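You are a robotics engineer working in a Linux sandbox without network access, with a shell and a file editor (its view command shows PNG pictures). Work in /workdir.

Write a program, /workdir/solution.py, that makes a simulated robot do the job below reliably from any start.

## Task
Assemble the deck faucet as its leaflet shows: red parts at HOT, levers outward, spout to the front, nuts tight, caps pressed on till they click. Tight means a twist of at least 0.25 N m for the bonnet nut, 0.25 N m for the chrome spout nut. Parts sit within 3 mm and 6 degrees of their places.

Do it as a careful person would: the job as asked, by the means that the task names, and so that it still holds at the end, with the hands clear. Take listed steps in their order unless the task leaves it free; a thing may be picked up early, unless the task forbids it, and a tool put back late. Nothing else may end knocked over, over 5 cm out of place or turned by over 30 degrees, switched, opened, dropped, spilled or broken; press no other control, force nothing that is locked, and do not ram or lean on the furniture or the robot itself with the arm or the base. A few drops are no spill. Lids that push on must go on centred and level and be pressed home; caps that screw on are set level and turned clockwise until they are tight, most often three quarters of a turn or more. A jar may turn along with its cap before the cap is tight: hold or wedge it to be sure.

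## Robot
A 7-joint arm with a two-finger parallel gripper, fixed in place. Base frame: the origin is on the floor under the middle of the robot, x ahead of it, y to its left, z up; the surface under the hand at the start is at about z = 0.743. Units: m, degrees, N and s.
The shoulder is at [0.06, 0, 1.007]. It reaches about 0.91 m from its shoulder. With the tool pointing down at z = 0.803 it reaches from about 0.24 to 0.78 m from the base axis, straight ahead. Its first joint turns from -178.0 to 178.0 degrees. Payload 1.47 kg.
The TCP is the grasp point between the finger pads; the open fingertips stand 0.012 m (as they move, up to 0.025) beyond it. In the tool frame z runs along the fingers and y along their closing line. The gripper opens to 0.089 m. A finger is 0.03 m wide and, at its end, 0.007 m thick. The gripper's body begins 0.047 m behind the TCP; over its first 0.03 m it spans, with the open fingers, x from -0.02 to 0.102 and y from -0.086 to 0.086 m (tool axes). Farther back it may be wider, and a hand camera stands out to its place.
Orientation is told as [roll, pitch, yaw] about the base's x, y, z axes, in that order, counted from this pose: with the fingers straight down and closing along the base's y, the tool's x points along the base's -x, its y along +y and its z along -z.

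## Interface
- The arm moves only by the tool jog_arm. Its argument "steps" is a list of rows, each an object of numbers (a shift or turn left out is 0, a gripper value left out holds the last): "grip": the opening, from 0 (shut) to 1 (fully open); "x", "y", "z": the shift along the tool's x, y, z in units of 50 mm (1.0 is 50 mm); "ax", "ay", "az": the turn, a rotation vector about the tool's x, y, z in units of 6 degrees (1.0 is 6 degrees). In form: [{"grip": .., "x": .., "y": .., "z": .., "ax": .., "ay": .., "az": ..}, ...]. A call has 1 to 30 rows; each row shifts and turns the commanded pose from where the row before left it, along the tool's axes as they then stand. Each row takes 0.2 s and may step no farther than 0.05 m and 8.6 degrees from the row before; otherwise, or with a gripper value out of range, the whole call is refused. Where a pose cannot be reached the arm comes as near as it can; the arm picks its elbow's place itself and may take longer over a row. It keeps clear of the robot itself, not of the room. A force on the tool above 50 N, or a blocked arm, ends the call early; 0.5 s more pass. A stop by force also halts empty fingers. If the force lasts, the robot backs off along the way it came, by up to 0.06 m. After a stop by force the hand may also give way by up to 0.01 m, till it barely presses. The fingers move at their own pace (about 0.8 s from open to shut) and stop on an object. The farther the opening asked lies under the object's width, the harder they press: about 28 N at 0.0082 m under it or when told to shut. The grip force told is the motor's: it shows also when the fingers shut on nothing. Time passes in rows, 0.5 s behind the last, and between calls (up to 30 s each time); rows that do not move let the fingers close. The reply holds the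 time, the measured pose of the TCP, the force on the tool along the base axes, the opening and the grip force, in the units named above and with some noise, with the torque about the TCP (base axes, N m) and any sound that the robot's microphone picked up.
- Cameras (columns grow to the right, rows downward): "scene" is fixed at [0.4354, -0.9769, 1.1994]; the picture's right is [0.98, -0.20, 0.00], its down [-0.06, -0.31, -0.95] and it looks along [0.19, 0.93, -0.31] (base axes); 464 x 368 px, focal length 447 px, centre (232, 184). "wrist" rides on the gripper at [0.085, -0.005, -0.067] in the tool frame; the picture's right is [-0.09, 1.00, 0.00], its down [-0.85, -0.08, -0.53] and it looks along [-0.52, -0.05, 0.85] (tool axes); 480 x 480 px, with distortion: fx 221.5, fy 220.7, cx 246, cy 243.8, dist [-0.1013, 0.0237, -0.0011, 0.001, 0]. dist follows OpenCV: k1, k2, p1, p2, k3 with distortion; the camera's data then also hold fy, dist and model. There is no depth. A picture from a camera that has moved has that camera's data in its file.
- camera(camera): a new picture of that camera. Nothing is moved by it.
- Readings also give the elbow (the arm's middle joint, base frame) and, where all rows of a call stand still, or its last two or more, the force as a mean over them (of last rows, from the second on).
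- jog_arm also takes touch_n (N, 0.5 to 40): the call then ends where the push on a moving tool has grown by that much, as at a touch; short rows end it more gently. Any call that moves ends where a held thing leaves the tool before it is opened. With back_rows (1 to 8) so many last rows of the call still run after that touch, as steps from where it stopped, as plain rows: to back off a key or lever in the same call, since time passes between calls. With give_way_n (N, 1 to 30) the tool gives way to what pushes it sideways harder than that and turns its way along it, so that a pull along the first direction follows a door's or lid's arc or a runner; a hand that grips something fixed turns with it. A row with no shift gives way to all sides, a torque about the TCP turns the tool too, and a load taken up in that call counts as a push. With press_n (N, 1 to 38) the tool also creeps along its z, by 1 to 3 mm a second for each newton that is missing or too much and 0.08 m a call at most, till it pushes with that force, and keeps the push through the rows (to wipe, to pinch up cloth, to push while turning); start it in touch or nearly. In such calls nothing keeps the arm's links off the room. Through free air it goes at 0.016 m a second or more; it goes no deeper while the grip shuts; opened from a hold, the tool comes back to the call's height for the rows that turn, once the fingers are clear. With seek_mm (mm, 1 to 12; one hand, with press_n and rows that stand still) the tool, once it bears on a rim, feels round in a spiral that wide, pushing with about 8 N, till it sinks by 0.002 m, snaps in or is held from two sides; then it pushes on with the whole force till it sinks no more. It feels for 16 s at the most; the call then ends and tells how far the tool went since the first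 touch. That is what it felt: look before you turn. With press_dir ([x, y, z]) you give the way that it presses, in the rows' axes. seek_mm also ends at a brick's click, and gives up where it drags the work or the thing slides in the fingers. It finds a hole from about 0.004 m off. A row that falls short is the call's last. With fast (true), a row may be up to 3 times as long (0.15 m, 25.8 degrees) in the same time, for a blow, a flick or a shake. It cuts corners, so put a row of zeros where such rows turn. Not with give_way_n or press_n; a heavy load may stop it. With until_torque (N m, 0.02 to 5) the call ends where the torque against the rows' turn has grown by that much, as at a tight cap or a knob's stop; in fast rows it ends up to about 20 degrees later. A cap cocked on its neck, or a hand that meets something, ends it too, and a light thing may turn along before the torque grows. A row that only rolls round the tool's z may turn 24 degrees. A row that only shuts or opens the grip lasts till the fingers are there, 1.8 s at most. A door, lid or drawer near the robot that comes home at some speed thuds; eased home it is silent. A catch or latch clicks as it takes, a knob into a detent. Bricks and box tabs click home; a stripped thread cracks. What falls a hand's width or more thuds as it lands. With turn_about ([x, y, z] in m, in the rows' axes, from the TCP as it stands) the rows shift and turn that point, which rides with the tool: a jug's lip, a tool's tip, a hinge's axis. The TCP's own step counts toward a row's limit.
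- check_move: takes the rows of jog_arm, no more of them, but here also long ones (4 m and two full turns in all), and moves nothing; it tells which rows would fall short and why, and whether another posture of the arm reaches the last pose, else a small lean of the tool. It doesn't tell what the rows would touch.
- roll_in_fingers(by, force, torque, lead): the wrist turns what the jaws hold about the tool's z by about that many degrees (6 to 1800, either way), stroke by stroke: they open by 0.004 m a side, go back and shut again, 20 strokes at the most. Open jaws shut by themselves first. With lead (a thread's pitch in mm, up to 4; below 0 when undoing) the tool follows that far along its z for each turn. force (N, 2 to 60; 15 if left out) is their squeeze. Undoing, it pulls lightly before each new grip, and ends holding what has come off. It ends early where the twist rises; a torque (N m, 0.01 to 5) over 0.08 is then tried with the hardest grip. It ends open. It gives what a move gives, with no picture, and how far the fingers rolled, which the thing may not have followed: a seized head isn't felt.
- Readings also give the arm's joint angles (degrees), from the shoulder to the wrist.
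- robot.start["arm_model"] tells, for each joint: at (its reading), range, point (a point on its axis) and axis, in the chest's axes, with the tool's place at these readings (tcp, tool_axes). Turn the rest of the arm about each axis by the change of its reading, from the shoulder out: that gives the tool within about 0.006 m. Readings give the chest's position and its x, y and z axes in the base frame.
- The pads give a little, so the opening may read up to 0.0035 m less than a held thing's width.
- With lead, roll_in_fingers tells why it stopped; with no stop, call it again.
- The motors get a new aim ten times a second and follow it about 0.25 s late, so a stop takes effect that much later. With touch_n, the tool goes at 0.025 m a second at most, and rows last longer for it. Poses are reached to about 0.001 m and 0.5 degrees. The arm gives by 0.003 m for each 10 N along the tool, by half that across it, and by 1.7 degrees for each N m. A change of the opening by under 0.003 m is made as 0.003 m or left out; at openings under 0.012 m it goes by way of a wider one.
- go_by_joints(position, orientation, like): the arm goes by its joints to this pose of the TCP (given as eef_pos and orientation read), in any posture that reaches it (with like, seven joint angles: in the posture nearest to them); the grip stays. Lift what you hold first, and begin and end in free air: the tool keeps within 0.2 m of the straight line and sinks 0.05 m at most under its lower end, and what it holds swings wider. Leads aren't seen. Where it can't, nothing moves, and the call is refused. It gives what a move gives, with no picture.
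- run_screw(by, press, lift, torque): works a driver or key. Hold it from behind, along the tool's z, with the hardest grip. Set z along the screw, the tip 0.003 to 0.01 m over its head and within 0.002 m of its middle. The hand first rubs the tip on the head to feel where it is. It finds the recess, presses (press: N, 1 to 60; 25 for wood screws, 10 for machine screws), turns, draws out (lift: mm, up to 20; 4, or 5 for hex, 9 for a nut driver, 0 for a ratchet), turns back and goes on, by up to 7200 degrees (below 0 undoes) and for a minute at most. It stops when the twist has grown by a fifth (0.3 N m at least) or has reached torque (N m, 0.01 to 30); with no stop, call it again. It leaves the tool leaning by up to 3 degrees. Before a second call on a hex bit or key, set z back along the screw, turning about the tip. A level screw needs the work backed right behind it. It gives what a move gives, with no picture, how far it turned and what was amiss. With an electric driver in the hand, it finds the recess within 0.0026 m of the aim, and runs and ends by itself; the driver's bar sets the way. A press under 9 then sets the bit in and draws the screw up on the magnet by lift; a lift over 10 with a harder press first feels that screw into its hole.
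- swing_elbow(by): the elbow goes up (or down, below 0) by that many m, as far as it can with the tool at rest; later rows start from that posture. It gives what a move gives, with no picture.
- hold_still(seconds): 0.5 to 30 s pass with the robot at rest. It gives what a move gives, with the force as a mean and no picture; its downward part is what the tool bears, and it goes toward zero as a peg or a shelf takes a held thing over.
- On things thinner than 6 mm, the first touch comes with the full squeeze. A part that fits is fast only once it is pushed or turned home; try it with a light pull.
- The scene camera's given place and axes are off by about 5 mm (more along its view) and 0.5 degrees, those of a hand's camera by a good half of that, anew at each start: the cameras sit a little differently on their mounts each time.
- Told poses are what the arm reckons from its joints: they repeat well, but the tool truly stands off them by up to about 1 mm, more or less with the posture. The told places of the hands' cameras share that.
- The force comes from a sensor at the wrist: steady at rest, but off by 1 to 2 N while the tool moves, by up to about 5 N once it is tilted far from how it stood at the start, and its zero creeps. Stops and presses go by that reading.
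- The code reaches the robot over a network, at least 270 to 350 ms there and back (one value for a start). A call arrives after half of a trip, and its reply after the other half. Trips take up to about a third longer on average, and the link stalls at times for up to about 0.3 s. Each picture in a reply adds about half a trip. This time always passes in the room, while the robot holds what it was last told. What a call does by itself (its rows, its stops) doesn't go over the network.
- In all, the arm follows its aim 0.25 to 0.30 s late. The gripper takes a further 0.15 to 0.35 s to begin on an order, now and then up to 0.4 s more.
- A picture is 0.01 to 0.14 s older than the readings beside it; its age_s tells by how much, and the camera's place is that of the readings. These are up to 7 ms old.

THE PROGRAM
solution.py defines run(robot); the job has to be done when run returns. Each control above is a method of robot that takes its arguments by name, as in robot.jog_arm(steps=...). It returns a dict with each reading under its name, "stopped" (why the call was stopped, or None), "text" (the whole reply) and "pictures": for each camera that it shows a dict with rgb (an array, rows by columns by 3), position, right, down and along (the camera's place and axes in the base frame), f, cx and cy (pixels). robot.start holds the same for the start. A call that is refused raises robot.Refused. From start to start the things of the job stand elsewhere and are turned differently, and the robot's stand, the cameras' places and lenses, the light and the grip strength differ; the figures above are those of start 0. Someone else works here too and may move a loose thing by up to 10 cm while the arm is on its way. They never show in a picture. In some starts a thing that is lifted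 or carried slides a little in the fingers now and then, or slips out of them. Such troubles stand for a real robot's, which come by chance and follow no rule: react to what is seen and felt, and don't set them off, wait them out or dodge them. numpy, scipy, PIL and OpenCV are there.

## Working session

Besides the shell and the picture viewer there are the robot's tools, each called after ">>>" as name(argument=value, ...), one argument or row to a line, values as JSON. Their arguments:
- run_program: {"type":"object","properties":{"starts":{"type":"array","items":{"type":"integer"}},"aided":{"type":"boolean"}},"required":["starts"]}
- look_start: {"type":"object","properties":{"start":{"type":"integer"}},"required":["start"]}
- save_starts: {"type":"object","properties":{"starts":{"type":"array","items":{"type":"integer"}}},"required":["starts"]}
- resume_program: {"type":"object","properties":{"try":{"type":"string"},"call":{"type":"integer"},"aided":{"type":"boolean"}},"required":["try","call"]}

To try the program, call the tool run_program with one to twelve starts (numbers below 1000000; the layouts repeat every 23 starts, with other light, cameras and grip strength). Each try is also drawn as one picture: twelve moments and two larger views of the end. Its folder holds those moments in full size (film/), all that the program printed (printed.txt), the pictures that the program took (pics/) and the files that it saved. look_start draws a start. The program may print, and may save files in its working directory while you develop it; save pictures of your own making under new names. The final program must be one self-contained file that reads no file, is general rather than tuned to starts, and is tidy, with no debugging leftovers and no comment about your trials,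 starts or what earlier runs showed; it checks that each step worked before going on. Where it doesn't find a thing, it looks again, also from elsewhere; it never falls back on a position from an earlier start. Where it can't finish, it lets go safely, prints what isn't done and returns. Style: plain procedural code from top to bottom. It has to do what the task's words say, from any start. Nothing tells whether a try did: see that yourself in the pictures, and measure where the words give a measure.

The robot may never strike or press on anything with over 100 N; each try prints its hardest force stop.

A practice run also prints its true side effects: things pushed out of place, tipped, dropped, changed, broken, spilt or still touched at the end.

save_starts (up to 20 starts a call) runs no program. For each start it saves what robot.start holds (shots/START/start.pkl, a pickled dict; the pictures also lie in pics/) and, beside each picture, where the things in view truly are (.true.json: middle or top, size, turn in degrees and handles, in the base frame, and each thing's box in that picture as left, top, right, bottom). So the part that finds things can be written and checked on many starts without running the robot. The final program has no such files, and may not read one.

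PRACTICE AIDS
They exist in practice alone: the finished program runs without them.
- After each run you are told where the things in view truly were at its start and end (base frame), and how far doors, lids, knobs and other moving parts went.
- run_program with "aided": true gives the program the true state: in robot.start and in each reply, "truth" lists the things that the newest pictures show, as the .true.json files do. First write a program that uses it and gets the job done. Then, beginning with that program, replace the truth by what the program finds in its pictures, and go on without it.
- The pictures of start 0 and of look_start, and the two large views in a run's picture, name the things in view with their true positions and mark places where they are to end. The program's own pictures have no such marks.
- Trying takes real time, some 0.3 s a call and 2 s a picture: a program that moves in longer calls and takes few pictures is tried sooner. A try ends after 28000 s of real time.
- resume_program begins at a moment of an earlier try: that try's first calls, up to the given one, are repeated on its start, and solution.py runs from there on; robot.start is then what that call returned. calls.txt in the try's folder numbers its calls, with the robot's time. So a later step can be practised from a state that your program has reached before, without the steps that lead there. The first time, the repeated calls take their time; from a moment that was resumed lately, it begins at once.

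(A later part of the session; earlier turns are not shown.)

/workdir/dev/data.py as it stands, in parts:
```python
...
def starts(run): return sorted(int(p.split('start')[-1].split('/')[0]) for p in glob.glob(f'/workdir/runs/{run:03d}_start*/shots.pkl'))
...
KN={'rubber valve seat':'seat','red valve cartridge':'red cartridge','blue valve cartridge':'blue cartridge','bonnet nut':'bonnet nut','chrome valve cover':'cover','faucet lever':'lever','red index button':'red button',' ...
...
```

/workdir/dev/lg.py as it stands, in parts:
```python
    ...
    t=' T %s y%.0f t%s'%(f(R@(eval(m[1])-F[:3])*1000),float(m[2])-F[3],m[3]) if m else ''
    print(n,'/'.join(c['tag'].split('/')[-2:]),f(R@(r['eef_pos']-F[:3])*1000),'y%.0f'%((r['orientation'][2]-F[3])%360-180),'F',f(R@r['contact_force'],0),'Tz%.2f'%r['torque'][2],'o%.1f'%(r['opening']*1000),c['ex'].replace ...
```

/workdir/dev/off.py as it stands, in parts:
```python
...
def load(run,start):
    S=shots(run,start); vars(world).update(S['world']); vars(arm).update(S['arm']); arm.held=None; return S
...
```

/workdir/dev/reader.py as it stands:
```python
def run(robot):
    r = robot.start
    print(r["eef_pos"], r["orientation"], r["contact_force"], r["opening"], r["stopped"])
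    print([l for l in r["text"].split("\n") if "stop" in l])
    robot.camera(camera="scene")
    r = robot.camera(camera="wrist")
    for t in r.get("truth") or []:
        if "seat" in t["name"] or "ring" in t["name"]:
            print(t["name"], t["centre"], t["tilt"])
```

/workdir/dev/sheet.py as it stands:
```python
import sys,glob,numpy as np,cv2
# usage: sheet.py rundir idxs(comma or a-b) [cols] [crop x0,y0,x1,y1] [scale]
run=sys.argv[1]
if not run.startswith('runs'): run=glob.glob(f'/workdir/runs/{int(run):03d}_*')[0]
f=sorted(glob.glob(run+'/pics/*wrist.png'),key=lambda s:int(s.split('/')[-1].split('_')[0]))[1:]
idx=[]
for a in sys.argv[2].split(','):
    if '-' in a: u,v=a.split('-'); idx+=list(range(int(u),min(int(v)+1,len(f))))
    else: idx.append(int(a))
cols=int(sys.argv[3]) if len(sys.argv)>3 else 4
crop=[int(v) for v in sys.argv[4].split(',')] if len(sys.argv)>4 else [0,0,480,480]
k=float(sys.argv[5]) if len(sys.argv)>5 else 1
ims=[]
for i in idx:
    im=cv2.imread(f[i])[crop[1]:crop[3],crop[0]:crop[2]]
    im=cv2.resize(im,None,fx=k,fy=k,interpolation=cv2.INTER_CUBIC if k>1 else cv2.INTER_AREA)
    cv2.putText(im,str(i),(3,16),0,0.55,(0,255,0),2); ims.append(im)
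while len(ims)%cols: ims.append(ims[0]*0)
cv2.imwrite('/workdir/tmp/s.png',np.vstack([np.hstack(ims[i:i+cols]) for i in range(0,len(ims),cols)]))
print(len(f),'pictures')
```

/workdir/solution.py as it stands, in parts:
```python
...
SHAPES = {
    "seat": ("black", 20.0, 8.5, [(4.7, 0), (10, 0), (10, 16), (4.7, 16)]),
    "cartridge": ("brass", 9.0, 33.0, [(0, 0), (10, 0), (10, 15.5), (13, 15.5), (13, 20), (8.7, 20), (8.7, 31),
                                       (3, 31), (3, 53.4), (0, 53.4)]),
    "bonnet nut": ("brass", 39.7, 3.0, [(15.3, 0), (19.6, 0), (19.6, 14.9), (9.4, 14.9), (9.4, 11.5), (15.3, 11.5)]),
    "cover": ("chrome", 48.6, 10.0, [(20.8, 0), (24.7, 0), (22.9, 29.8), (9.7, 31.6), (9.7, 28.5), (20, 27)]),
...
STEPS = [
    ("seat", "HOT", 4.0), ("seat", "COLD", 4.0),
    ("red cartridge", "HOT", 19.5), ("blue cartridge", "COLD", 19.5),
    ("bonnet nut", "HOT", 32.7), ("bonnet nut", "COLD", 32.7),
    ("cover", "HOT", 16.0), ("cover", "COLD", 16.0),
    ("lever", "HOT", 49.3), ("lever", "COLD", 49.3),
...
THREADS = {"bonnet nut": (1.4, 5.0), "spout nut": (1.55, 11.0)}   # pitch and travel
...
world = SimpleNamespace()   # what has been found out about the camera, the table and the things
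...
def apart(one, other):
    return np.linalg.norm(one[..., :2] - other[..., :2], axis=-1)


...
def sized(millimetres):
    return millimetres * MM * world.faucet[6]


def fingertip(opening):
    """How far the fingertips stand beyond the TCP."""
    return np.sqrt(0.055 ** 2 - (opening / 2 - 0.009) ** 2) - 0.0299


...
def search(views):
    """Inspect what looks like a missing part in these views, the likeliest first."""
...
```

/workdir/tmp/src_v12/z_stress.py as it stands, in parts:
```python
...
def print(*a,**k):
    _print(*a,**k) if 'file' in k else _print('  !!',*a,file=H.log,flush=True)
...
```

>>> run_program(
  starts=[534,600,601,602,604,605,606,607],
)

```text
start 534: the program ran to its end; ended at 1283 s after 524 calls; force stops 0; side effects: none; picture: runs/084_start534/film.png
truly, at the start (base frame, m): rubber valve seat middle [0.501, 0.026, 0.748], turned -92.0 degrees; red valve cartridge middle [0.625, -0.367, 0.767], turned -74.0 degrees; chrome valve cover middle [0.734, 0.037, 0.756], turned -97.0 degrees; faucet lever middle [0.782, 0.216, 0.748], turned -10.0 degrees; white bearing ring middle [0.58, -0.031, 0.744], turned -92.0 degrees; rubber valve seat middle [0.572, -0.3, 0.748], turned -119.0 degrees; blue valve cartridge middle [0.65, 0.118, 0.767], turned -126.0 degrees; chrome valve cover middle [0.672, -0.46, 0.756], turned -141.0 degrees; faucet lever middle [0.619, -0.626, 0.748], turned 17.0 degrees; white bearing ring middle [0.467, -0.254, 0.744], turned -76.0 degrees; swing spout middle [0.521, -0.162, 0.775], turned -16.0 degrees; bonnet nut middle [0.678, 0.018, 0.747], turned -114.0 degrees; red index button middle [0.481, -0.406, 0.746], turned -74.0 degrees; bonnet nut middle [0.586, -0.421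, 0.747], turned -83.0 degrees; blue index button middle [0.47, 0.081, 0.746], turned -138.0 degrees; chrome spout nut middle [0.755, 0.162, 0.746], turned -83.0 degrees
truly, at the end (base frame, m): chrome valve cover middle [0.663, -0.081, 0.832], turned -107.0 degrees; faucet lever middle [0.665, -0.055, 0.858], turned 82.0 degrees; white bearing ring middle [0.649, -0.182, 0.828], turned 129.0 degrees; chrome valve cover middle [0.636, -0.283, 0.832], turned -111.0 degrees; faucet lever middle [0.631, -0.309, 0.858], turned -99.0 degrees; white bearing ring middle [0.649, -0.182, 0.87], turned -83.0 degrees; swing spout middle [0.583, -0.174, 0.855], turned -97.0 degrees; red index button middle [0.662, -0.081, 0.873], turned -39.0 degrees; blue index button middle [0.635, -0.283, 0.873], turned -160.0 degrees; chrome spout nut middle [0.649, -0.182, 0.88], turned -161.0 degrees; black dome cap middle [0.649, -0.182, 0.895], turned -97.0 degrees; faucet leaflet middle [0.871, -0.208, 0.875], turned -101.0 degrees

start 600: the program ran to its end; ended at 1562 s after 628 calls; force stops 0; side effects: none; picture: runs/084_start600/film.png
truly, at the start (base frame, m): rubber valve seat middle [0.749, -0.226, 0.739], turned 74.0 degrees; red valve cartridge middle [0.676, -0.301, 0.759], turned 122.0 degrees; chrome valve cover middle [0.598, -0.237, 0.748], turned 84.0 degrees; faucet lever middle [0.618, -0.429, 0.739], turned 159.0 degrees; white bearing ring middle [0.814, -0.204, 0.735], turned 101.0 degrees; rubber valve seat middle [0.697, 0.106, 0.739], turned 90.0 degrees; blue valve cartridge middle [0.545, 0.083, 0.759], turned 35.0 degrees; chrome valve cover middle [0.57, 0.283, 0.748], turned 79.0 degrees; faucet lever middle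 [0.433, 0.322, 0.739], turned 175.0 degrees; white bearing ring middle [0.771, 0.127, 0.735], turned 111.0 degrees; swing spout middle [0.763, -0.005, 0.769], turned -171.0 degrees; bonnet nut middle [0.671, -0.213, 0.738], turned 100.0 degrees; red index button middle [0.559, 0.164, 0.737], turned 87.0 degrees; bonnet nut middle [0.634, 0.205, 0.738], turned 80.0 degrees; blue index button middle [0.771, -0.348, 0.737], turned 98.0 degrees; chrome spout nut middle [0.716, 0.308, 0.737], turned 92.0 degrees
truly, at the end (base frame, m): chrome valve cover middle [0.661, -0.129, 0.826], turned 94.0 degrees; faucet lever middle [0.664, -0.158, 0.853], turned -82.0 degrees; white bearing ring middle [0.644, -0.021, 0.867], turned 123.0 degrees; chrome valve cover middle [0.628, 0.087, 0.826], turned 59.0 degrees; faucet lever middle [0.623, 0.115, 0.853], turned 99.0 degrees; white bearing ring middle [0.644, -0.021, 0.821], turned 116.0 degrees; swing spout middle [0.714, -0.009, 0.851], turned 99.0 degrees; red index button middle [0.661, -0.129, 0.87], turned 90.0 degrees; blue index button middle [0.628, 0.087, 0.87], turned 135.0 degrees; chrome spout nut middle [0.644, -0.021, 0.878], turned 48.0 degrees; black dome cap middle [0.644, -0.021, 0.894], turned 166.0 degrees; faucet leaflet middle [0.412, -0.04, 0.871], turned 96.0 degrees
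Trying again: the spout nut slipped out of the fingers.
Trying again: the spout nut slipped out of the fingers.

start 601: the program ran to its end; ended at 1288 s after 531 calls; force stops 0; side effects: none; picture: runs/084_start601/film.png
truly, at the start (base frame, m): rubber valve seat middle [0.573, -0.048, 0.747], turned -125.0 degrees; red valve cartridge middle [0.538, -0.434, 0.767], turned -74.0 degrees; chrome valve cover middle [0.705, 0.015, 0.756], turned -67.0 degrees; faucet lever middle [0.599, 0.253, 0.747], turned -32.0 degrees; white bearing ring middle [0.47, -0.021, 0.743], turned -101.0 degrees; rubber valve seat middle [0.569, -0.331, 0.747], turned -70.0 degrees; blue valve cartridge middle [0.654, 0.07, 0.767], turned -139.0 degrees; chrome valve cover middle [0.772, -0.426, 0.756], turned -108.0 degrees; faucet lever middle [0.724, -0.541, 0.747], turned -26.0 degrees; white bearing ring middle [0.524, 0.087, 0.743], turned -78.0 degrees; swing spout middle [0.514, -0.148, 0.776], turned -8.0 degrees; bonnet nut middle [0.389, -0.331, 0.746], turned -67.0 degrees; red index button middle [0.62, 0.01, 0.745], turned -71.0 degrees; bonnet nut middle [0.554, -0.485, 0.746], turned -125.0 degrees; blue index button middle [0.457, -0.282, 0.745], turned -101.0 degrees; chrome spout nut middle [0.748, 0.12, 0.745], turned -130.0 degrees
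truly, at the end (base frame, m): chrome valve cover middle [0.649, -0.062, 0.833], turned -77.0 degrees; faucet lever middle [0.652, -0.034, 0.86], turned 81.0 degrees; white bearing ring middle [0.632, -0.168, 0.829], turned -107.0 degrees; chrome valve cover middle [0.617, -0.275, 0.833], turned -83.0 degrees; faucet lever middle [0.612, -0.302, 0.86], turned -98.0 degrees; white bearing ring middle [0.633, -0.168, 0.873], turned -100.0 degrees; swing spout middle [0.563, -0.158, 0.858], turned -98.0 degrees; red index button middle [0.648, -0.061, 0.876], turned -82.0 degrees; blue index button middle [0.616, -0.274, 0.876], turned -51.0 degrees; chrome spout nut middle [0.632, -0.168, 0.884], turned -135.0 degrees; black dome cap middle [0.632, -0.168, 0.9], turned -48.0 degrees; faucet leaflet middle [0.872, -0.146, 0.88], turned -95.0 degrees
Trying again: the red button is no longer where it was.
Trying again: the red button is not where it was.

start 602: the program ran to its end; ended at 1219 s after 507 calls; force stops 0; side effects: none; picture: runs/084_start602/film.png
truly, at the start (base frame, m): rubber valve seat middle [0.58, 0.192, 0.743], turned -137.0 degrees; red valve cartridge middle [0.669, 0.23, 0.761], turned -75.0 degrees; chrome valve cover middle [0.714, 0.11, 0.751], turned -68.0 degrees; faucet lever middle [0.652, 0.298, 0.743], turned 11.0 degrees; white bearing ring middle [0.471, -0.048, 0.739], turned -90.0 degrees; rubber valve seat middle [0.613, -0.227, 0.743], turned -120.0 degrees; blue valve cartridge middle [0.645, -0.336, 0.761], turned -140.0 degrees; chrome valve cover middle [0.739, -0.36, 0.751], turned -89.0 degrees; faucet lever middle [0.698, -0.465, 0.743], turned -8.0 degrees; white bearing ring middle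 [0.459, -0.155, 0.739], turned -115.0 degrees; swing spout middle [0.552, -0.083, 0.769], turned 1.0 degrees; bonnet nut middle [0.65, 0.09, 0.743], turned -46.0 degrees; red index button middle [0.526, -0.257, 0.742], turned -77.0 degrees; bonnet nut middle [0.716, -0.265, 0.743], turned -76.0 degrees; blue index button middle [0.574, 0.105, 0.742], turned -62.0 degrees; chrome spout nut middle [0.763, 0.255, 0.741], turned -82.0 degrees
truly, at the end (base frame, m): chrome valve cover middle [0.672, 0.013, 0.825], turned -113.0 degrees; faucet lever middle [0.671, 0.039, 0.85], turned 91.0 degrees; white bearing ring middle [0.672, -0.083, 0.822], turned -79.0 degrees; chrome valve cover middle [0.674, -0.179, 0.825], turned -58.0 degrees; faucet lever middle [0.674, -0.204, 0.85], turned -90.0 degrees; white bearing ring middle [0.673, -0.083, 0.861], turned -97.0 degrees; swing spout middle [0.61, -0.085, 0.848], turned -88.0 degrees; red index button middle [0.671, 0.014, 0.864], turned -47.0 degrees; blue index button middle [0.674, -0.179, 0.864], turned -73.0 degrees; chrome spout nut middle [0.672, -0.082, 0.871], turned 93.0 degrees; black dome cap middle [0.672, -0.082, 0.885], turned -51.0 degrees; faucet leaflet middle [0.884, -0.022, 0.862], turned -91.0 degrees

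start 604: the program ran to its end; ended at 1115 s after 471 calls; force stops 0; side effects: none; picture: runs/084_start604/film.png
truly, at the start (base frame, m): rubber valve seat middle [0.516, 0.264, 0.741], turned -83.0 degrees; red valve cartridge middle [0.567, 0.37, 0.76], turned -61.0 degrees; chrome valve cover middle [0.676, 0.269, 0.749], turned -62.0 degrees; faucet lever middle [0.529, 0.418, 0.741], turned 6.0 degrees; white bearing ring middle [0.595, 0.123, 0.737], turned -76.0 degrees; rubber valve seat middle [0.621, -0.214, 0.741], turned -64.0 degrees; blue valve cartridge middle [0.705, -0.155, 0.76], turned -108.0 degrees; chrome valve cover middle [0.878, -0.163, 0.749], turned -84.0 degrees; faucet lever middle [0.767, -0.329, 0.741], turned -10.0 degrees; white bearing ring middle [0.591, -0.099, 0.737], turned -60.0 degrees; swing spout middle [0.549, 0.048, 0.769], turned 13.0 degrees; bonnet nut middle [0.595, 0.295, 0.741], turned -87.0 degrees; red index button middle [0.484, -0.136, 0.739], turned -92.0 degrees; bonnet nut middle [0.73, -0.214, 0.741], turned -91.0 degrees; blue index button middle [0.43, 0.248, 0.739], turned -117.0 degrees; chrome spout nut middle [0.653, 0.389, 0.739], turned -69.0 degrees
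truly, at the end (base frame, m): chrome valve cover middle [0.645, 0.173, 0.825], turned -96.0 degrees; faucet lever middle [0.638, 0.198, 0.851], turned 103.0 degrees; white bearing ring middle [0.667, 0.072, 0.864], turned -75.0 degrees; chrome valve cover middle [0.689, -0.027, 0.825], turned -82.0 degrees; faucet lever middle [0.695, -0.053, 0.851], turned -77.0 degrees; white bearing ring middle [0.666, 0.072, 0.821], turned -33.0 degrees; swing spout middle [0.602, 0.057, 0.849], turned -77.0 degrees; red index button middle [0.644, 0.172, 0.866], turned -62.0 degrees; blue index button middle [0.689, -0.027, 0.866], turned -137.0 degrees; chrome spout nut middle [0.666, 0.072, 0.874], turned 142.0 degrees; black dome cap middle [0.666, 0.072, 0.889], turned -97.0 degrees; faucet leaflet middle [0.879, 0.135, 0.865], turned -74.0 degrees

start 605: the program ran to its end; ended at 1283 s after 541 calls; force stops 0; side effects: none; picture: runs/084_start605/film.png
truly, at the start (base frame, m): rubber valve seat middle [0.536, 0.174, 0.744], turned -94.0 degrees; red valve cartridge middle [0.682, -0.201, 0.763], turned -55.0 degrees; chrome valve cover middle [0.689, 0.192, 0.752], turned -111.0 degrees; faucet lever middle [0.624, 0.363, 0.744], turned -20.0 degrees; white bearing ring middle [0.479, 0.111, 0.74], turned -120.0 degrees; rubber valve seat middle [0.714, -0.256, 0.744], turned -98.0 degrees; blue valve cartridge middle [0.613, 0.161, 0.763], turned -140.0 degrees; chrome valve cover middle [0.754, -0.293, 0.752], turned -65.0 degrees; faucet lever middle [0.638, -0.441, 0.744], turned 12.0 degrees; white bearing ring middle [0.498, -0.16, 0.74], turned -45.0 degrees; swing spout middle [0.533, -0.038, 0.771], turned 6.0 degrees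; bonnet nut middle [0.578, 0.199, 0.744], turned -53.0 degrees; red index button middle [0.582, 0.272, 0.742], turned -64.0 degrees; bonnet nut middle [0.669, -0.269, 0.744], turned -69.0 degrees; blue index button middle [0.648, -0.335, 0.742], turned -64.0 degrees; chrome spout nut middle [0.808, 0.235, 0.742], turned -97.0 degrees
truly, at the end (base frame, m): chrome valve cover middle [0.643, 0.073, 0.828], turned -121.0 degrees; faucet lever middle [0.64, 0.099, 0.853], turned 93.0 degrees; white bearing ring middle [0.653, -0.027, 0.865], turned -132.0 degrees; chrome valve cover middle [0.664, -0.127, 0.828], turned -36.0 degrees; faucet lever middle [0.667, -0.152, 0.853], turned -84.0 degrees; white bearing ring middle [0.653, -0.027, 0.824], turned -43.0 degrees; swing spout middle [0.588, -0.035, 0.851], turned -83.0 degrees; red index button middle [0.642, 0.073, 0.868], turned -87.0 degrees; blue index button middle [0.664, -0.126, 0.868], turned -29.0 degrees; chrome spout nut middle [0.653, -0.027, 0.875], turned 107.0 degrees; black dome cap middle [0.653, -0.027, 0.89], turned 5.0 degrees
Trying again: the bonnet nut slipped out of the fingers.
Trying again: the lever slipped out of the fingers.

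start 606: the program ran to its end; ended at 1170 s after 489 calls; force stops 0; side effects: none; picture: runs/084_start606/film.png
truly, at the start (base frame, m): rubber valve seat middle [0.533, 0.05, 0.745], turned -101.0 degrees; red valve cartridge middle [0.726, 0.127, 0.764], turned -76.0 degrees; chrome valve cover middle [0.758, -0.049, 0.753], turned -73.0 degrees; faucet lever middle [0.659, 0.186, 0.745], turned 8.0 degrees; white bearing ring middle [0.523, -0.027, 0.741], turned -86.0 degrees; rubber valve seat middle [0.651, 0.042, 0.745], turned -99.0 degrees; blue valve cartridge middle [0.664, -0.402, 0.764], turned -131.0 degrees; chrome valve cover middle [0.649, -0.526, 0.753], turned -89.0 degrees; faucet lever middle [0.537, -0.529, 0.745], turned -27.0 degrees; white bearing ring middle [0.54, -0.319, 0.741], turned -95.0 degrees; swing spout middle [0.526, -0.182, 0.772], turned -11.0 degrees; bonnet nut middle [0.609, -0.385, 0.744], turned -125.0 degrees; red index button middle [0.597, 0.011, 0.743], turned -63.0 degrees; bonnet nut middle [0.468, -0.423, 0.744], turned -127.0 degrees; blue index button middle [0.583, -0.48, 0.743], turned -127.0 degrees; chrome spout nut middle [0.869, 0.013, 0.743], turned -150.0 degrees
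truly, at the end (base frame, m): chrome valve cover middle [0.662, -0.107, 0.829], turned -78.0 degrees; faucet lever middle [0.667, -0.082, 0.854], turned 80.0 degrees; white bearing ring middle [0.644, -0.207, 0.866], turned -93.0 degrees; chrome valve cover middle [0.626, -0.305, 0.829], turned -57.0 degrees; faucet lever middle [0.62, -0.33, 0.854], turned -101.0 degrees; white bearing ring middle [0.643, -0.206, 0.825], turned 86.0 degrees; swing spout middle [0.579, -0.196, 0.852], turned -100.0 degrees; red index button middle [0.662, -0.108, 0.869], turned -73.0 degrees; blue index button middle [0.625, -0.305, 0.869], turned -97.0 degrees; chrome spout nut middle [0.643, -0.206, 0.876], turned 152.0 degrees; black dome cap middle [0.643, -0.206, 0.891], turned -72.0 degrees; faucet leaflet middle [0.841, -0.341, 0.873], turned -101.0 degrees

start 607: the program ran to its end; ended at 1682 s after 783 calls; force stops 0; side effects: none; picture: runs/084_start607/film.png
truly, at the start (base frame, m): rubber valve seat middle [0.577, -0.027, 0.757], turned -153.0 degrees; red valve cartridge middle [0.626, 0.132, 0.776], turned -71.0 degrees; chrome valve cover middle [0.671, -0.029, 0.765], turned -109.0 degrees; faucet lever middle [0.829, 0.119, 0.757], turned -35.0 degrees; white bearing ring middle [0.437, -0.129, 0.753], turned -80.0 degrees; rubber valve seat middle [0.57, -0.371, 0.757], turned -125.0 degrees; blue valve cartridge middle [0.544, -0.439, 0.776], turned -139.0 degrees; chrome valve cover middle [0.679, -0.539, 0.765], turned -135.0 degrees; faucet lever middle [0.456, -0.562, 0.757], turned -9.0 degrees; white bearing ring middle [0.381, -0.314, 0.753], turned -133.0 degrees; swing spout middle [0.489, -0.204, 0.782], turned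 -19.0 degrees; bonnet nut middle [0.449, 0.018, 0.757], turned -112.0 degrees; red index button middle [0.429, -0.435, 0.756], turned -94.0 degrees; bonnet nut middle [0.503, -0.515, 0.757], turned -112.0 degrees; blue index button middle [0.679, 0.035, 0.756], turned -72.0 degrees; chrome spout nut middle [0.776, 0.066, 0.755], turned -109.0 degrees
truly, at the end (base frame, m): chrome valve cover middle [0.637, -0.109, 0.841], turned -99.0 degrees; faucet lever middle [0.643, -0.084, 0.866], turned 76.0 degrees; white bearing ring middle [0.615, -0.206, 0.837], turned -104.0 degrees; chrome valve cover middle [0.593, -0.303, 0.841], turned -92.0 degrees; faucet lever middle [0.588, -0.328, 0.866], turned -102.0 degrees; white bearing ring middle [0.616, -0.205, 0.878], turned -69.0 degrees; swing spout middle [0.586, -0.148, 0.863], turned -153.0 degrees; red index button middle [0.637, -0.109, 0.88], turned -59.0 degrees; blue index button middle [0.594, -0.303, 0.88], turned -86.0 degrees; chrome spout nut middle [0.615, -0.206, 0.888], turned -39.0 degrees; black dome cap middle [0.615, -0.206, 0.902], turned -36.0 degrees; faucet leaflet middle [0.855, -0.272, 0.89], turned -103.0 degrees
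Trying again: the cover slipped out of the fingers.
Trying again: the spout nut is no longer where it was.
Trying again: the spout nut is not where it was.
Trying again: the cover slipped out of the fingers.
Trying again: the lever slipped out of the fingers.
```

View /workdir/runs/084_start607/film.png

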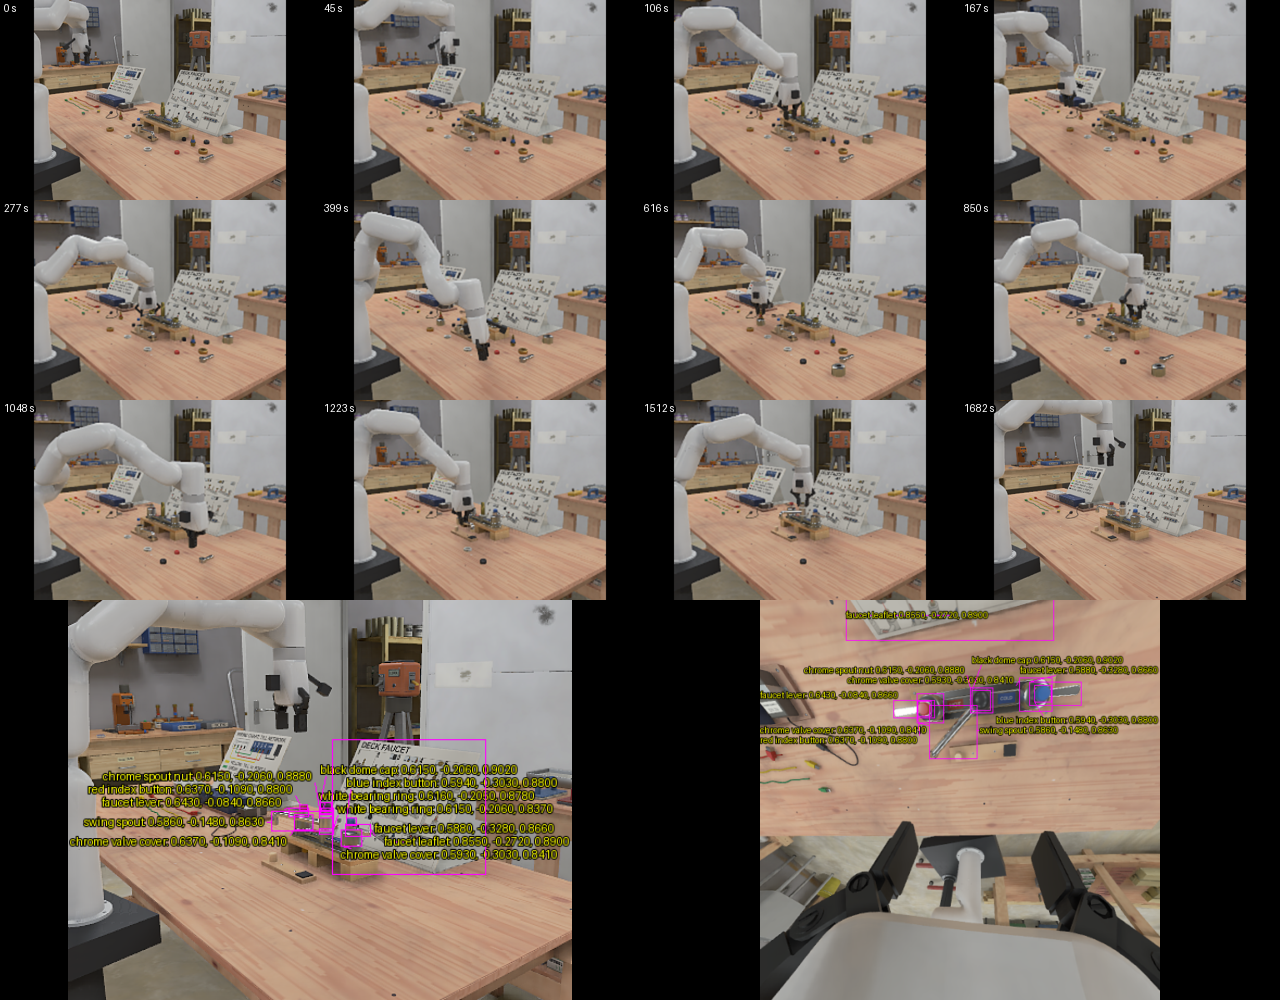

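```bash
cd /workdir; cmp solution.py tmp/final_5.py && echo same; tail -n 150 runs/084_start607/calls.txt | awk '{printf "%s:%.1f%s ", $1,$2-p,($4=="camera"?"C":($4=="go_by_joints"?"G":"")); p=$2} END {print ""}'; n=$(ls runs/084_start607/pics/*wrist.png | wc -l); python3 dev/sheet.py runs/084_start607 $((n-13))-$((n-2)) 4 0,0,480,400 0.8
```

```text
same
634:1404.8 635:1.3 636:2.1 637:1.9 638:1.6 639:1.8 640:1.2 641:1.7 642:1.8 643:1.6 644:1.9 645:1.2 646:1.6 647:1.9 648:1.5 649:1.9 650:1.2 651:1.6 652:1.8 653:1.6 654:1.9 655:1.2 656:1.9 657:1.8 658:1.6 659:1.8 660:1.3 661:2.2 662:2.6 663:2.4 664:1.8 665:1.2 666:1.9 667:1.8 668:1.6 669:1.8 670:1.3 671:1.8 672:1.8 673:1.8 674:1.9 675:1.2 676:1.6 677:1.9 678:1.6 679:1.8 680:1.3 681:1.6 682:2.3 683:1.8 684:1.9 685:1.2 686:2.0 687:2.6 688:2.5 689:1.8 690:1.2 691:1.6 692:1.9 693:1.6 694:1.8 695:1.2 696:1.8 697:1.9 698:1.6 699:1.8 700:1.2 701:1.7 702:1.8 703:1.6 704:1.9 705:1.2 706:1.9 707:1.9 708:1.6 709:1.8 710:1.2 711:1.9 712:3.0 713:2.4 714:1.9 715:1.2 716:2.1 717:2.3 718:1.6 719:1.8 720:1.2 721:1.8 722:1.6 723:3.8 724:1.6 725:1.9 726:1.2 727:2.2 728:1.5 729:3.8 730:1.8 731:1.9 732:1.2 733:1.8 734:1.2 735:3.9 736:1.6 737:1.7 738:1.2 739:1.9 740:1.1 741:3.9 742:1.6 743:1.6 744:1.3 745:1.8 746:1.1 747:5.1 748:1.6 749:1.4 750:1.3 751:2.0 752:1.2 753:4.3 754:1.6 755:1.6 756:1.2 757:2.2 758:1.4 759:3.6 760:1.6 761:1.3 762:4.1 763:0.3C 764:2.9 765:0.3C 766:1.4 767:2.3 768:1.6 769:1.2 770:5.4 771:1.2 772:2.8 773:1.8 774:1.3 775:1.8 776:1.9 777:2.3 778:2.6 779:2.7 780:2.2 781:1.2 782:1.6 783:3.1 
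128 pictures
```

View /workdir/tmp/s.png

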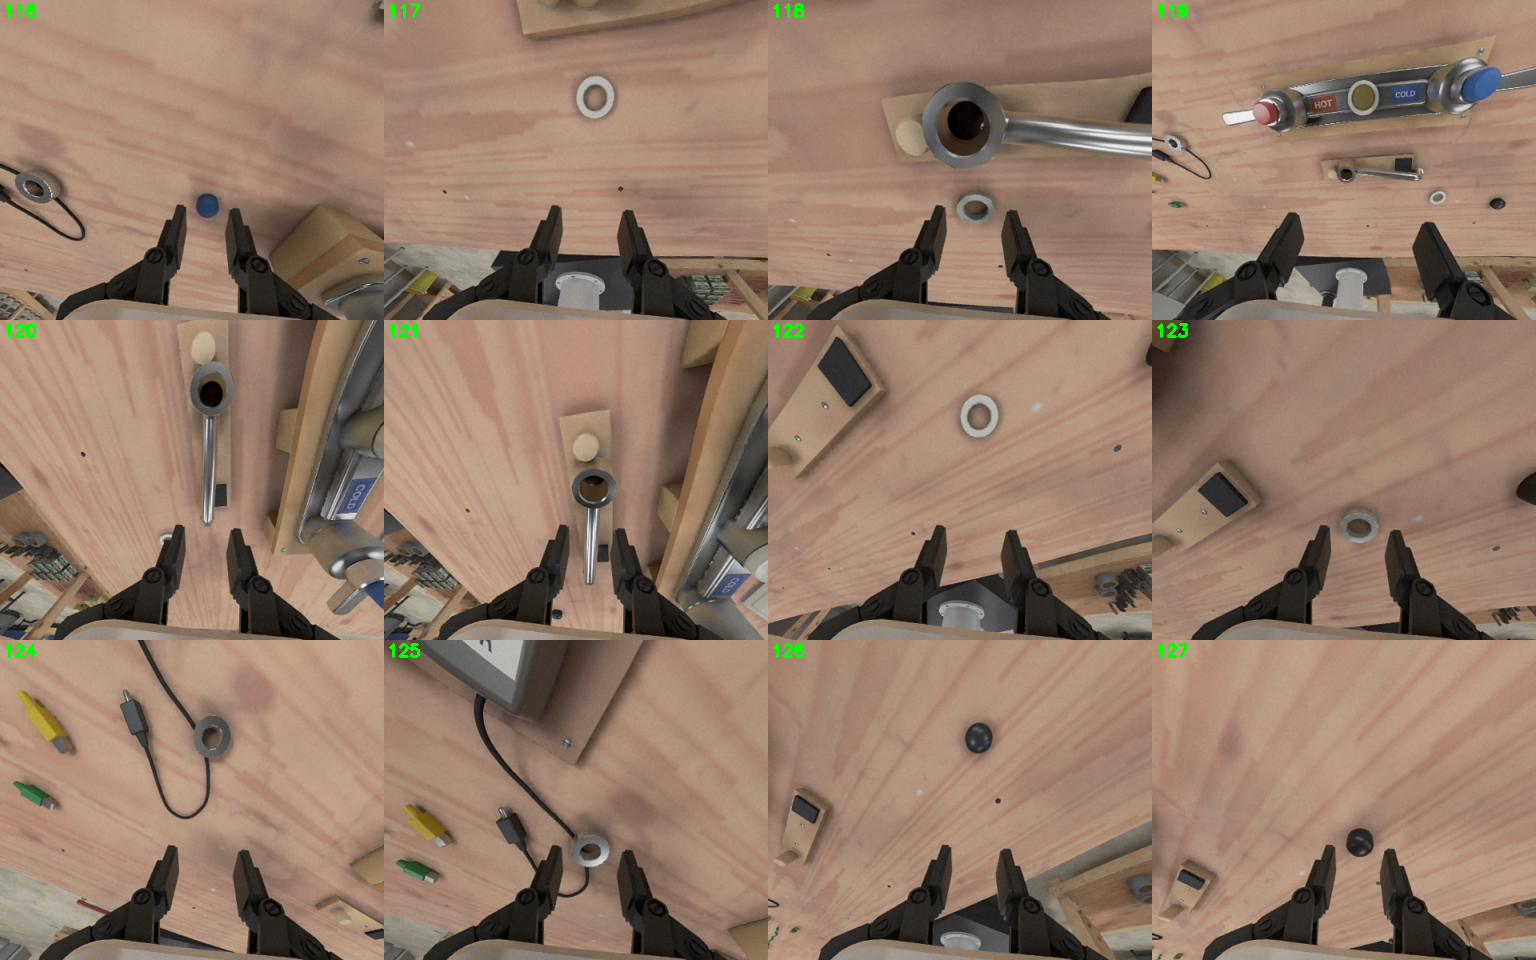

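```bash
cd /workdir && sed -n 540,636p runs/084_start607/calls.txt | awk '{printf "%s:%.1f%s ", $1,$2-p,($4=="camera"?"C":($4=="go_by_joints"?"G":"")); p=$2} END {print ""}'; echo; tail -n 75 runs/084_start606/calls.txt | awk '{printf "%s:%.1f%s ", $1,$2-p,($4=="camera"?"C":($4=="go_by_joints"?"G":"")); p=$2} END {print ""}'; grep "spout nut" runs/070_start320/log.txt | grep "^[0-9]* [0-9.]* fit" | cut -d' ' -f3- | sed 's/fit\///; s/spout nut //; s/stopped in row/st/; s/the torque against the turn grew by as much as was asked/TQ/' | cut -c1-210 | tail -42
```

```text
540:1237.0 541:2.1 542:1.4 543:1.2 544:2.0 545:1.2 546:3.5 547:0.3C 548:3.0 549:0.3C 550:1.4 551:1.8 552:2.4 553:1.2 554:4.2 555:1.2 556:5.3 557:1.6 558:1.2 559:4.1 560:0.4C 561:2.9 562:0.3C 563:1.4 564:2.0 565:2.4 566:1.3 567:5.8 568:1.2 569:2.2 570:2.0 571:1.4 572:1.4 573:1.7 574:1.8 575:1.2 576:1.8 577:1.9 578:1.6 579:1.9 580:1.2 581:1.6 582:1.9 583:1.6 584:1.8 585:1.2 586:1.8 587:1.9 588:1.6 589:1.8 590:1.3 591:1.8 592:1.8 593:1.6 594:1.9 595:1.2 596:1.8 597:1.8 598:1.6 599:1.9 600:1.2 601:1.8 602:1.9 603:1.6 604:1.8 605:1.3 606:1.8 607:1.8 608:1.4 609:1.9 610:1.2 611:2.1 612:1.9 613:1.6 614:1.8 615:1.3 616:1.6 617:1.8 618:1.7 619:1.8 620:1.2 621:1.9 622:1.8 623:1.6 624:1.9 625:1.2 626:2.2 627:1.8 628:1.7 629:1.8 630:1.2 631:1.8 632:1.9 633:1.6 634:1.8 635:1.3 636:2.1 

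415:989.8 416:2.2 417:1.3 418:4.2 419:1.3 420:5.4 421:1.9 422:1.3 423:3.4 424:0.4C 425:3.0 426:0.4C 427:1.5 428:2.0 429:1.8 430:1.2 431:4.4 432:1.3 433:3.3 434:2.7 435:1.5 436:3.9 437:1.3 438:2.1 439:5.1 440:3.5 441:3.8 442:1.3 443:1.9 444:5.1 445:3.3 446:3.8 447:1.3 448:1.8 449:5.0 450:2.5 451:3.8 452:1.3 453:1.9 454:5.1 455:2.5 456:3.9 457:1.2 458:2.2 459:5.1 460:2.5 461:3.9 462:1.2 463:2.3 464:2.5 465:2.4 466:1.7 467:1.2 468:3.4 469:0.3C 470:3.0 471:0.4C 472:1.5 473:2.3 474:1.9 475:1.3 476:4.6 477:1.3 478:2.9 479:1.8 480:1.2 481:2.1 482:1.7 483:1.9 484:2.7 485:2.6 486:2.3 487:1.3 488:1.5 489:3.1 
screw_down/turn_hand [0.6355, -0.2086, 0.9057] [-0.1, 0.0, -39.4] F [0.2, 0.6, -0.4] Tz 0.01 o 0.0437  TRUE [0.634, -0.208, 0.885] 113.0 tilt 0
screw_down [0.6349, -0.2077, 0.9058] [-0.1, 0.0, -40.0] F [0.0, 0.7, -0.2] Tz 0.01 o 0.0437  TRUE [0.634, -0.208, 0.885] 113.0 tilt 0
screw_down/set_grip [0.6337, -0.2078, 0.9062] [-0.3, 0.1, -40.0] F [-1.0, -0.3, -0.2] Tz 0.0 o 0.0353  TRUE [0.634, -0.208, 0.885] 113.0 tilt 0
screw_down/turn_hand [0.6335, -0.2083, 0.9047] [-0.2, 0.1, 9.5] F [-1.6, -0.5, -0.5] Tz 0.02 o 0.0353  TRUE [0.634, -0.208, 0.884] 163.0 tilt 0
screw_down/set_grip [0.6342, -0.2078, 0.9058] [-0.2, 0.1, 9.5] F [0.1, 0.6, -0.4] Tz 0.01 o 0.0437  TRUE [0.634, -0.208, 0.884] 163.0 tilt 0
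screw_down/turn_hand [0.6347, -0.2079, 0.907] [0.1, 0.0, -40.1] F [0.2, 0.8, -0.1] Tz 0.01 o 0.0437  TRUE [0.634, -0.208, 0.884] 163.0 tilt 0
screw_down [0.6343, -0.2077, 0.9052] [0.0, 0.1, -40.2] F [-0.1, 0.4, -0.1] Tz 0.01 o 0.0437  TRUE [0.634, -0.208, 0.884] 163.0 tilt 0
screw_down/set_grip [0.634, -0.2081, 0.9052] [0.0, 0.1, -40.3] F [-1.4, -0.4, 0.0] Tz 0.0 o 0.0353  TRUE [0.634, -0.208, 0.884] 163.0 tilt 0
screw_down/turn_hand [0.634, -0.2082, 0.9038] [-0.1, -0.1, 9.3] F [2.5, -1.4, -0.7] Tz 0.05 o 0.0353  TRUE [0.634, -0.208, 0.882] -148.0 tilt 0
screw_down/set_grip [0.6342, -0.2078, 0.9051] [-0.1, -0.1, 9.8] F [-0.2, 0.6, -0.4] Tz 0.01 o 0.0433  TRUE [0.634, -0.208, 0.882] -148.0 tilt 0
screw_down/turn_hand [0.6343, -0.208, 0.9042] [0.0, 0.0, -40.5] F [0.1, 0.6, -0.2] Tz 0.01 o 0.0433  TRUE [0.634, -0.208, 0.882] -148.0 tilt 0
screw_down [0.6342, -0.2079, 0.903] [0.0, 0.0, -40.1] F [0.1, 0.5, -0.1] Tz 0.0 o 0.0433  TRUE [0.634, -0.208, 0.882] -148.0 tilt 0
screw_down/set_grip [0.634, -0.2083, 0.9032] [-0.1, 0.0, -40.1] F [-0.7, -0.3, 0.2] Tz -0.01 o 0.0344  TRUE [0.634, -0.208, 0.882] -148.0 tilt 0
screw_down/turn_hand [0.6341, -0.2084, 0.902] [-0.1, -0.1, 9.4] F [3.2, -2.4, -0.1] Tz 0.03 o 0.0344  TRUE [0.634, -0.208, 0.881] -98.0 tilt 0
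screw_down/set_grip [0.6341, -0.2084, 0.902] [0.0, -0.1, 9.2] F [-0.1, 0.6, 0.1] Tz 0.0 o 0.0437  TRUE [0.634, -0.208, 0.881] -98.0 tilt 0
screw_down/turn_hand [0.6344, -0.2077, 0.9037] [0.0, -0.1, -40.4] F [0.2, 0.7, -0.1] Tz 0.0 o 0.0437  TRUE [0.634, -0.208, 0.881] -98.0 tilt 0
screw_down [0.6344, -0.2076, 0.9015] [0.0, -0.1, -40.0] F [0.3, 0.7, 0.1] Tz 0.01 o 0.0437  TRUE [0.634, -0.208, 0.881] -98.0 tilt 0
screw_down/set_grip [0.6341, -0.2081, 0.9019] [-0.1, -0.1, -40.1] F [-1.5, -0.7, -0.1] Tz 0.01 o 0.0353  TRUE [0.634, -0.208, 0.881] -98.0 tilt 0
screw_down/turn_hand [0.6342, -0.2084, 0.9007] [0.0, -0.2, 9.7] F [1.9, -2.0, -0.2] Tz 0.04 o 0.0353  TRUE [0.634, -0.208, 0.88] -48.0 tilt 0
screw_down/set_grip [0.6344, -0.2076, 0.9018] [-0.1, -0.1, 9.6] F [0.0, 0.8, -0.1] Tz 0.0 o 0.0437  TRUE [0.634, -0.208, 0.88] -48.0 tilt 0
screw_down/turn_hand [0.6346, -0.2079, 0.9027] [0.1, 0.0, -40.2] F [0.2, 0.7, -0.4] Tz 0.01 o 0.0437  TRUE [0.634, -0.208, 0.88] -48.0 tilt 0
screw_down [0.634, -0.2078, 0.8999] [0.0, 0.0, -40.3] F [0.1, 1.2, -0.1] Tz 0.01 o 0.0437  TRUE [0.634, -0.208, 0.88] -48.0 tilt 0
screw_down/set_grip [0.6338, -0.2081, 0.9002] [0.0, 0.0, -40.3] F [-1.0, 0.5, 0.0] Tz 0.02 o 0.0349  TRUE [0.634, -0.208, 0.88] -48.0 tilt 0
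screw_down/turn_hand [0.6339, -0.2083, 0.8988] [-0.1, -0.1, 9.8] F [0.8, 0.4, -2.4] Tz -0.03 o 0.0349  TRUE [0.634, -0.208, 0.879] 2.0 tilt 0
screw_down/set_grip [0.6339, -0.2082, 0.901] [-0.1, -0.1, 9.8] F [0.1, 0.3, -0.2] Tz 0.01 o 0.0433  TRUE [0.634, -0.208, 0.879] 2.0 tilt 0
screw_down/turn_hand [0.6337, -0.2079, 0.9004] [0.1, 0.1, -40.1] F [0.1, 0.7, -0.1] Tz 0.01 o 0.0433  TRUE [0.634, -0.208, 0.879] 2.0 tilt 0
screw_down [0.6345, -0.2074, 0.8991] [0.1, 0.1, -40.3] F [0.3, 0.8, -0.2] Tz 0.01 o 0.0433  TRUE [0.634, -0.208, 0.879] 2.0 tilt 0
screw_down/set_grip [0.6339, -0.2079, 0.899] [-0.1, 0.2, -39.9] F [-3.0, 0.3, 0.6] Tz -0.02 o 0.0344  TRUE [0.634, -0.208, 0.879] 2.0 tilt 0
screw_down/turn_hand [0.6337, -0.2083, 0.898] [-0.1, 0.0, 9.6] F [-2.0, -0.8, 0.0] Tz 0.05 o 0.0344  TRUE [0.634, -0.208, 0.877] 53.0 tilt 0
screw_down/set_grip [0.6348, -0.2077, 0.8988] [-0.1, 0.0, 9.6] F [-0.3, 0.8, -0.3] Tz 0.0 o 0.0437  TRUE [0.634, -0.208, 0.877] 53.0 tilt 0
screw_down/turn_hand [0.6343, -0.2075, 0.8991] [-0.1, 0.2, -40.0] F [-0.3, 1.0, -0.2] Tz 0.01 o 0.0437  TRUE [0.634, -0.208, 0.877] 53.0 tilt 0
screw_down [0.6341, -0.2075, 0.8972] [-0.1, 0.2, -40.1] F [0.4, 1.1, -0.5] Tz 0.01 o 0.0437  TRUE [0.634, -0.208, 0.877] 53.0 tilt 0
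screw_down/set_grip [0.6339, -0.2078, 0.8975] [-0.2, 0.2, -40.2] F [-0.9, -0.1, -0.3] Tz 0.0 o 0.0353  TRUE [0.634, -0.208, 0.877] 53.0 tilt 0
screw_down/turn_hand [0.6337, -0.2083, 0.8961] [-0.1, 0.1, 9.6] F [-2.1, -0.6, -0.5] Tz 0.05 o 0.0353  TRUE [0.634, -0.208, 0.876] 102.0 tilt 0
screw_down/set_grip [0.6345, -0.2078, 0.8971] [-0.1, 0.1, 9.6] F [-0.2, 1.0, 0.1] Tz 0.0 o 0.0437  TRUE [0.634, -0.208, 0.876] 102.0 tilt 0
screw_down/turn_hand [0.6343, -0.2081, 0.8977] [0.0, 0.2, -39.5] F [0.5, 0.3, -0.4] Tz 0.01 o 0.0437  TRUE [0.634, -0.208, 0.876] 102.0 tilt 0
screw_down [0.6344, -0.2081, 0.8964] [0.0, 0.2, -40.2] F [0.1, 0.7, -0.4] Tz 0.01 o 0.0437  TRUE [0.634, -0.208, 0.876] 102.0 tilt 0
screw_down/set_grip [0.6342, -0.2084, 0.8965] [-0.1, 0.2, -40.2] F [-0.3, 0.3, -0.5] Tz -0.02 o 0.0349  TRUE [0.634, -0.208, 0.876] 102.0 tilt 0
screw_down/turn_hand [0.6346, -0.208, 0.8956] [-0.1, -0.1, 27.4] F [0.5, 0.8, 0.0] Tz -0.12 o 0.0349 st 17: the torque grew by the amount asked TRUE [0.634, -0.208, 0.875] 168.0 tilt 0
screw_down/turn_hand [0.6338, -0.2084, 0.8957] [-0.1, -0.2, 26.6] F [0.8, 0.8, -0.2] Tz -0.14 o 0.0349 st 2: the torque grew by the amount asked TRUE [0.634, -0.208, 0.875] 168.0 tilt 0
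let_go/set_grip [0.6342, -0.2084, 0.8958] [-0.1, -0.2, 26.7] F [0.2, 0.6, -0.1] Tz 0.01 o 0.0473  TRUE [0.634, -0.208, 0.875] 168.0 tilt 0
let_go/move [0.6338, -0.2084, 0.92] [-0.1, -0.2, 26.7] F [-0.1, 0.9, -0.7] Tz 0.01 o 0.0473  TRUE [0.634, -0.208, 0.875] 168.0 tilt 0
```

```bash
cd /workdir && cp dev/reader.py solution.py && sed -i 's/"seat" in t\["name"\] or "ring" in t\["name"\]/"spout" in t["name"] or "ring" in t["name"]/; s/t\["tilt"\])/t["yaw"], t["tilt"])/' solution.py; python3 - <<'E'
import re
s=open('tmp/final_5.py').read()
for n in 'fit_outline fit_part spun fit_sighting new_part'.split():
    print(re.search(r'^def '+n+r'\(.*?(?=\n\n\n|\n\Z)',s,re.S|re.M).group(0)); print()
E
cat > dev/nutz.py <<'E'
exec(open('/workdir/dev/off.py').read())
R={'bonnet nut':[],'spout nut':[]}
for run in map(int,sys.argv[1:]):
  for s in starts(run):
    D=load(run,s); C=D['calls']
    for i,c in enumerate(C):
        if c['part'] and c['part'][0] in R and 'screw_down' in c['tag'] and 'screw_down' not in C[i-1]['tag']:
            n=c['part'][0]; foot=[x[2] for x in STEPS if x[0]==n][0]; j=i
            while j<len(C) and 'screw_down' in C[j]['tag']: j+=1
            tip=fingertip(sized(SHAPES[n][1])); nom=world.faucet[2]+sized(foot+SHAPES[n][2])+tip
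            T=[t for t in C[j-1]['r'].get('truth') or [] if KN.get(t['name'])==n and apart(np.array(t['centre']),np.array(c['r']['eef_pos']))<.01]
            z=C[j-1]['r']['eef_pos'][2]; ft=T[0]['centre'][2]-T[0]['size'][2]/2 if T else np.nan
            R[n].append([C[i-1]['r']['eef_pos'][2]-nom,z-nom,z-tip-ft,nom-sized(THREADS[n][1])-tip-ft])
for n,A in R.items():
    A=np.array(A)*1000; print(n,len(A),'start-nom, end-nom, tip over foot at end, same if nominal'); print(*[f(A,0).round(1) for f in (np.nanmean,np.nanstd,np.nanmin,np.nanmax)])
E
python3 dev/nutz.py 36 55 70
```

```text
def fit_outline(views, outlines, placing, freedoms, windows=(3, 2, 1.5, 1, 1)):
    """Move the placing along its freedoms till the outlines, one for each view, lie on edges.

    Gives the placing and the share of the points that then lie on an edge.
    """
    change = np.zeros(len(freedoms))
    for window in windows:
        now = placing + change @ freedoms
        slopes, ways, weights = [], [], []
        for view, outline in zip(views, outlines):
            pixels, normals, way, weight = nearest_edges(view, outline, now, window)
            free = sample(view.free, pixels) > 0.99
            moved = [project(view, placed(outline[:, 0], now + 0.01 * freedom)) for freedom in freedoms]
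            slopes.append(100 * ((moved - pixels) * normals).sum(-1).T[free])
            ways.append(way[free])
            weights.append(weight[free])
        slopes, ways, weights = map(np.concatenate, (slopes, ways, weights))
        step = np.zeros(len(freedoms))
        for _ in range(6):
            heft = slopes.T * weights / (1 + ((ways - slopes @ step) / (0.6 * window)) ** 2)
            step = np.linalg.solve(heft @ slopes + np.eye(len(step)), heft @ ways - change)
        change += step
    on_edge = weights * np.exp(-0.5 * ((ways - slopes @ step) / 0.8) ** 2)
    return placing + change @ freedoms, on_edge.sum() / (len(on_edge) + 10)

def fit_part(part, views, freedoms, windows):
    outlines = [outline_of(part, part.placing, view) for view in views]
    placing, sharpness = fit_outline(views, outlines, part.placing, np.diag(freedoms), windows)
    return placing, sharpness, (sharpness - 0.25) * sum(map(len, outlines))

def spun(part, angle, shift=0):
    """The same part, turned about the upright through its middle and shifted along its x."""
    other = new_part(part.name, part.placing + [0, 0, 0, angle, 0, 0, 0])
    other.placing[:3] += middle_of(part) - middle_of(other) + shift * heading(other.placing[3])
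    return other

def fit_sighting(part, view):
    starts = [part]
    if part.placing[5] == 90 and not part.bars:   # on its side, its tones hardly tell which way it points
        starts = [spun(part, angle, shift * MM) for angle in range(0, 360, 15) for shift in (-3, 0, 3)]
    if part.kind == "spout":
        starts = [spun(part, angle, shift * MM) for angle in (-3, 0, 3) for shift in (-10, -5, 0, 5, 10)]
    fits = [fit_part(start, [view], (0.003, 0.003, 0, 5, 0, 0, 0), (4, 3, 2, 1.5, 1)) for start in starts]
    if part.kind == "cartridge" and not part.toppled:   # find how its square stem is turned
        fits = [fit_part(spun(new_part(part.name, fits[0][0]), angle), [view],
                         (0.001, 0.001, 0, 10, 0, 0, 0), (2, 1.5, 1, 1)) for angle in range(0, 90, 15)]
    part.placing, part.sharpness, part.evidence = max(fits, key=lambda result: result[1])
    part.view = view

def new_part(name, placing=None):
    kind = name.removeprefix("red ").removeprefix("blue ")
    material, width, grip_height, section = SHAPES[kind]
    radius, height = np.max(section, axis=0)
    grip = SPOUT_GRIP * (kind == "spout"), 0, grip_height
    toppled = placing is not None and placing[5] != 0
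    if toppled:
        grip, width = TOPPLED_GRIPS.get(kind, ((0, 0, height / 2), width))
    return SimpleNamespace(name=name, kind=kind, material=material, section=section, bars=BARS.get(kind, []),
                           radius=radius, height=height, grip=grip, width=width, toppled=toppled,
                           crosswise=False, placing=placing, origin=placing)

bonnet nut 56 start-nom, end-nom, tip over foot at end, same if nominal
[ 1.5 -3.4  4.6  3. ] [1.1 0.9 1.3 0.8] [-0.3 -5.1  1.8  1.6] [ 4.1 -0.9  8.3  4.9]
spout nut 27 start-nom, end-nom, tip over foot at end, same if nominal
[ -1.1 -10.5   2.9   2.2] [1.3 1.2 1.1 0.7] [ -3.9 -14.    1.    0.9] [ 1.1 -7.   5.2  3.8]
```

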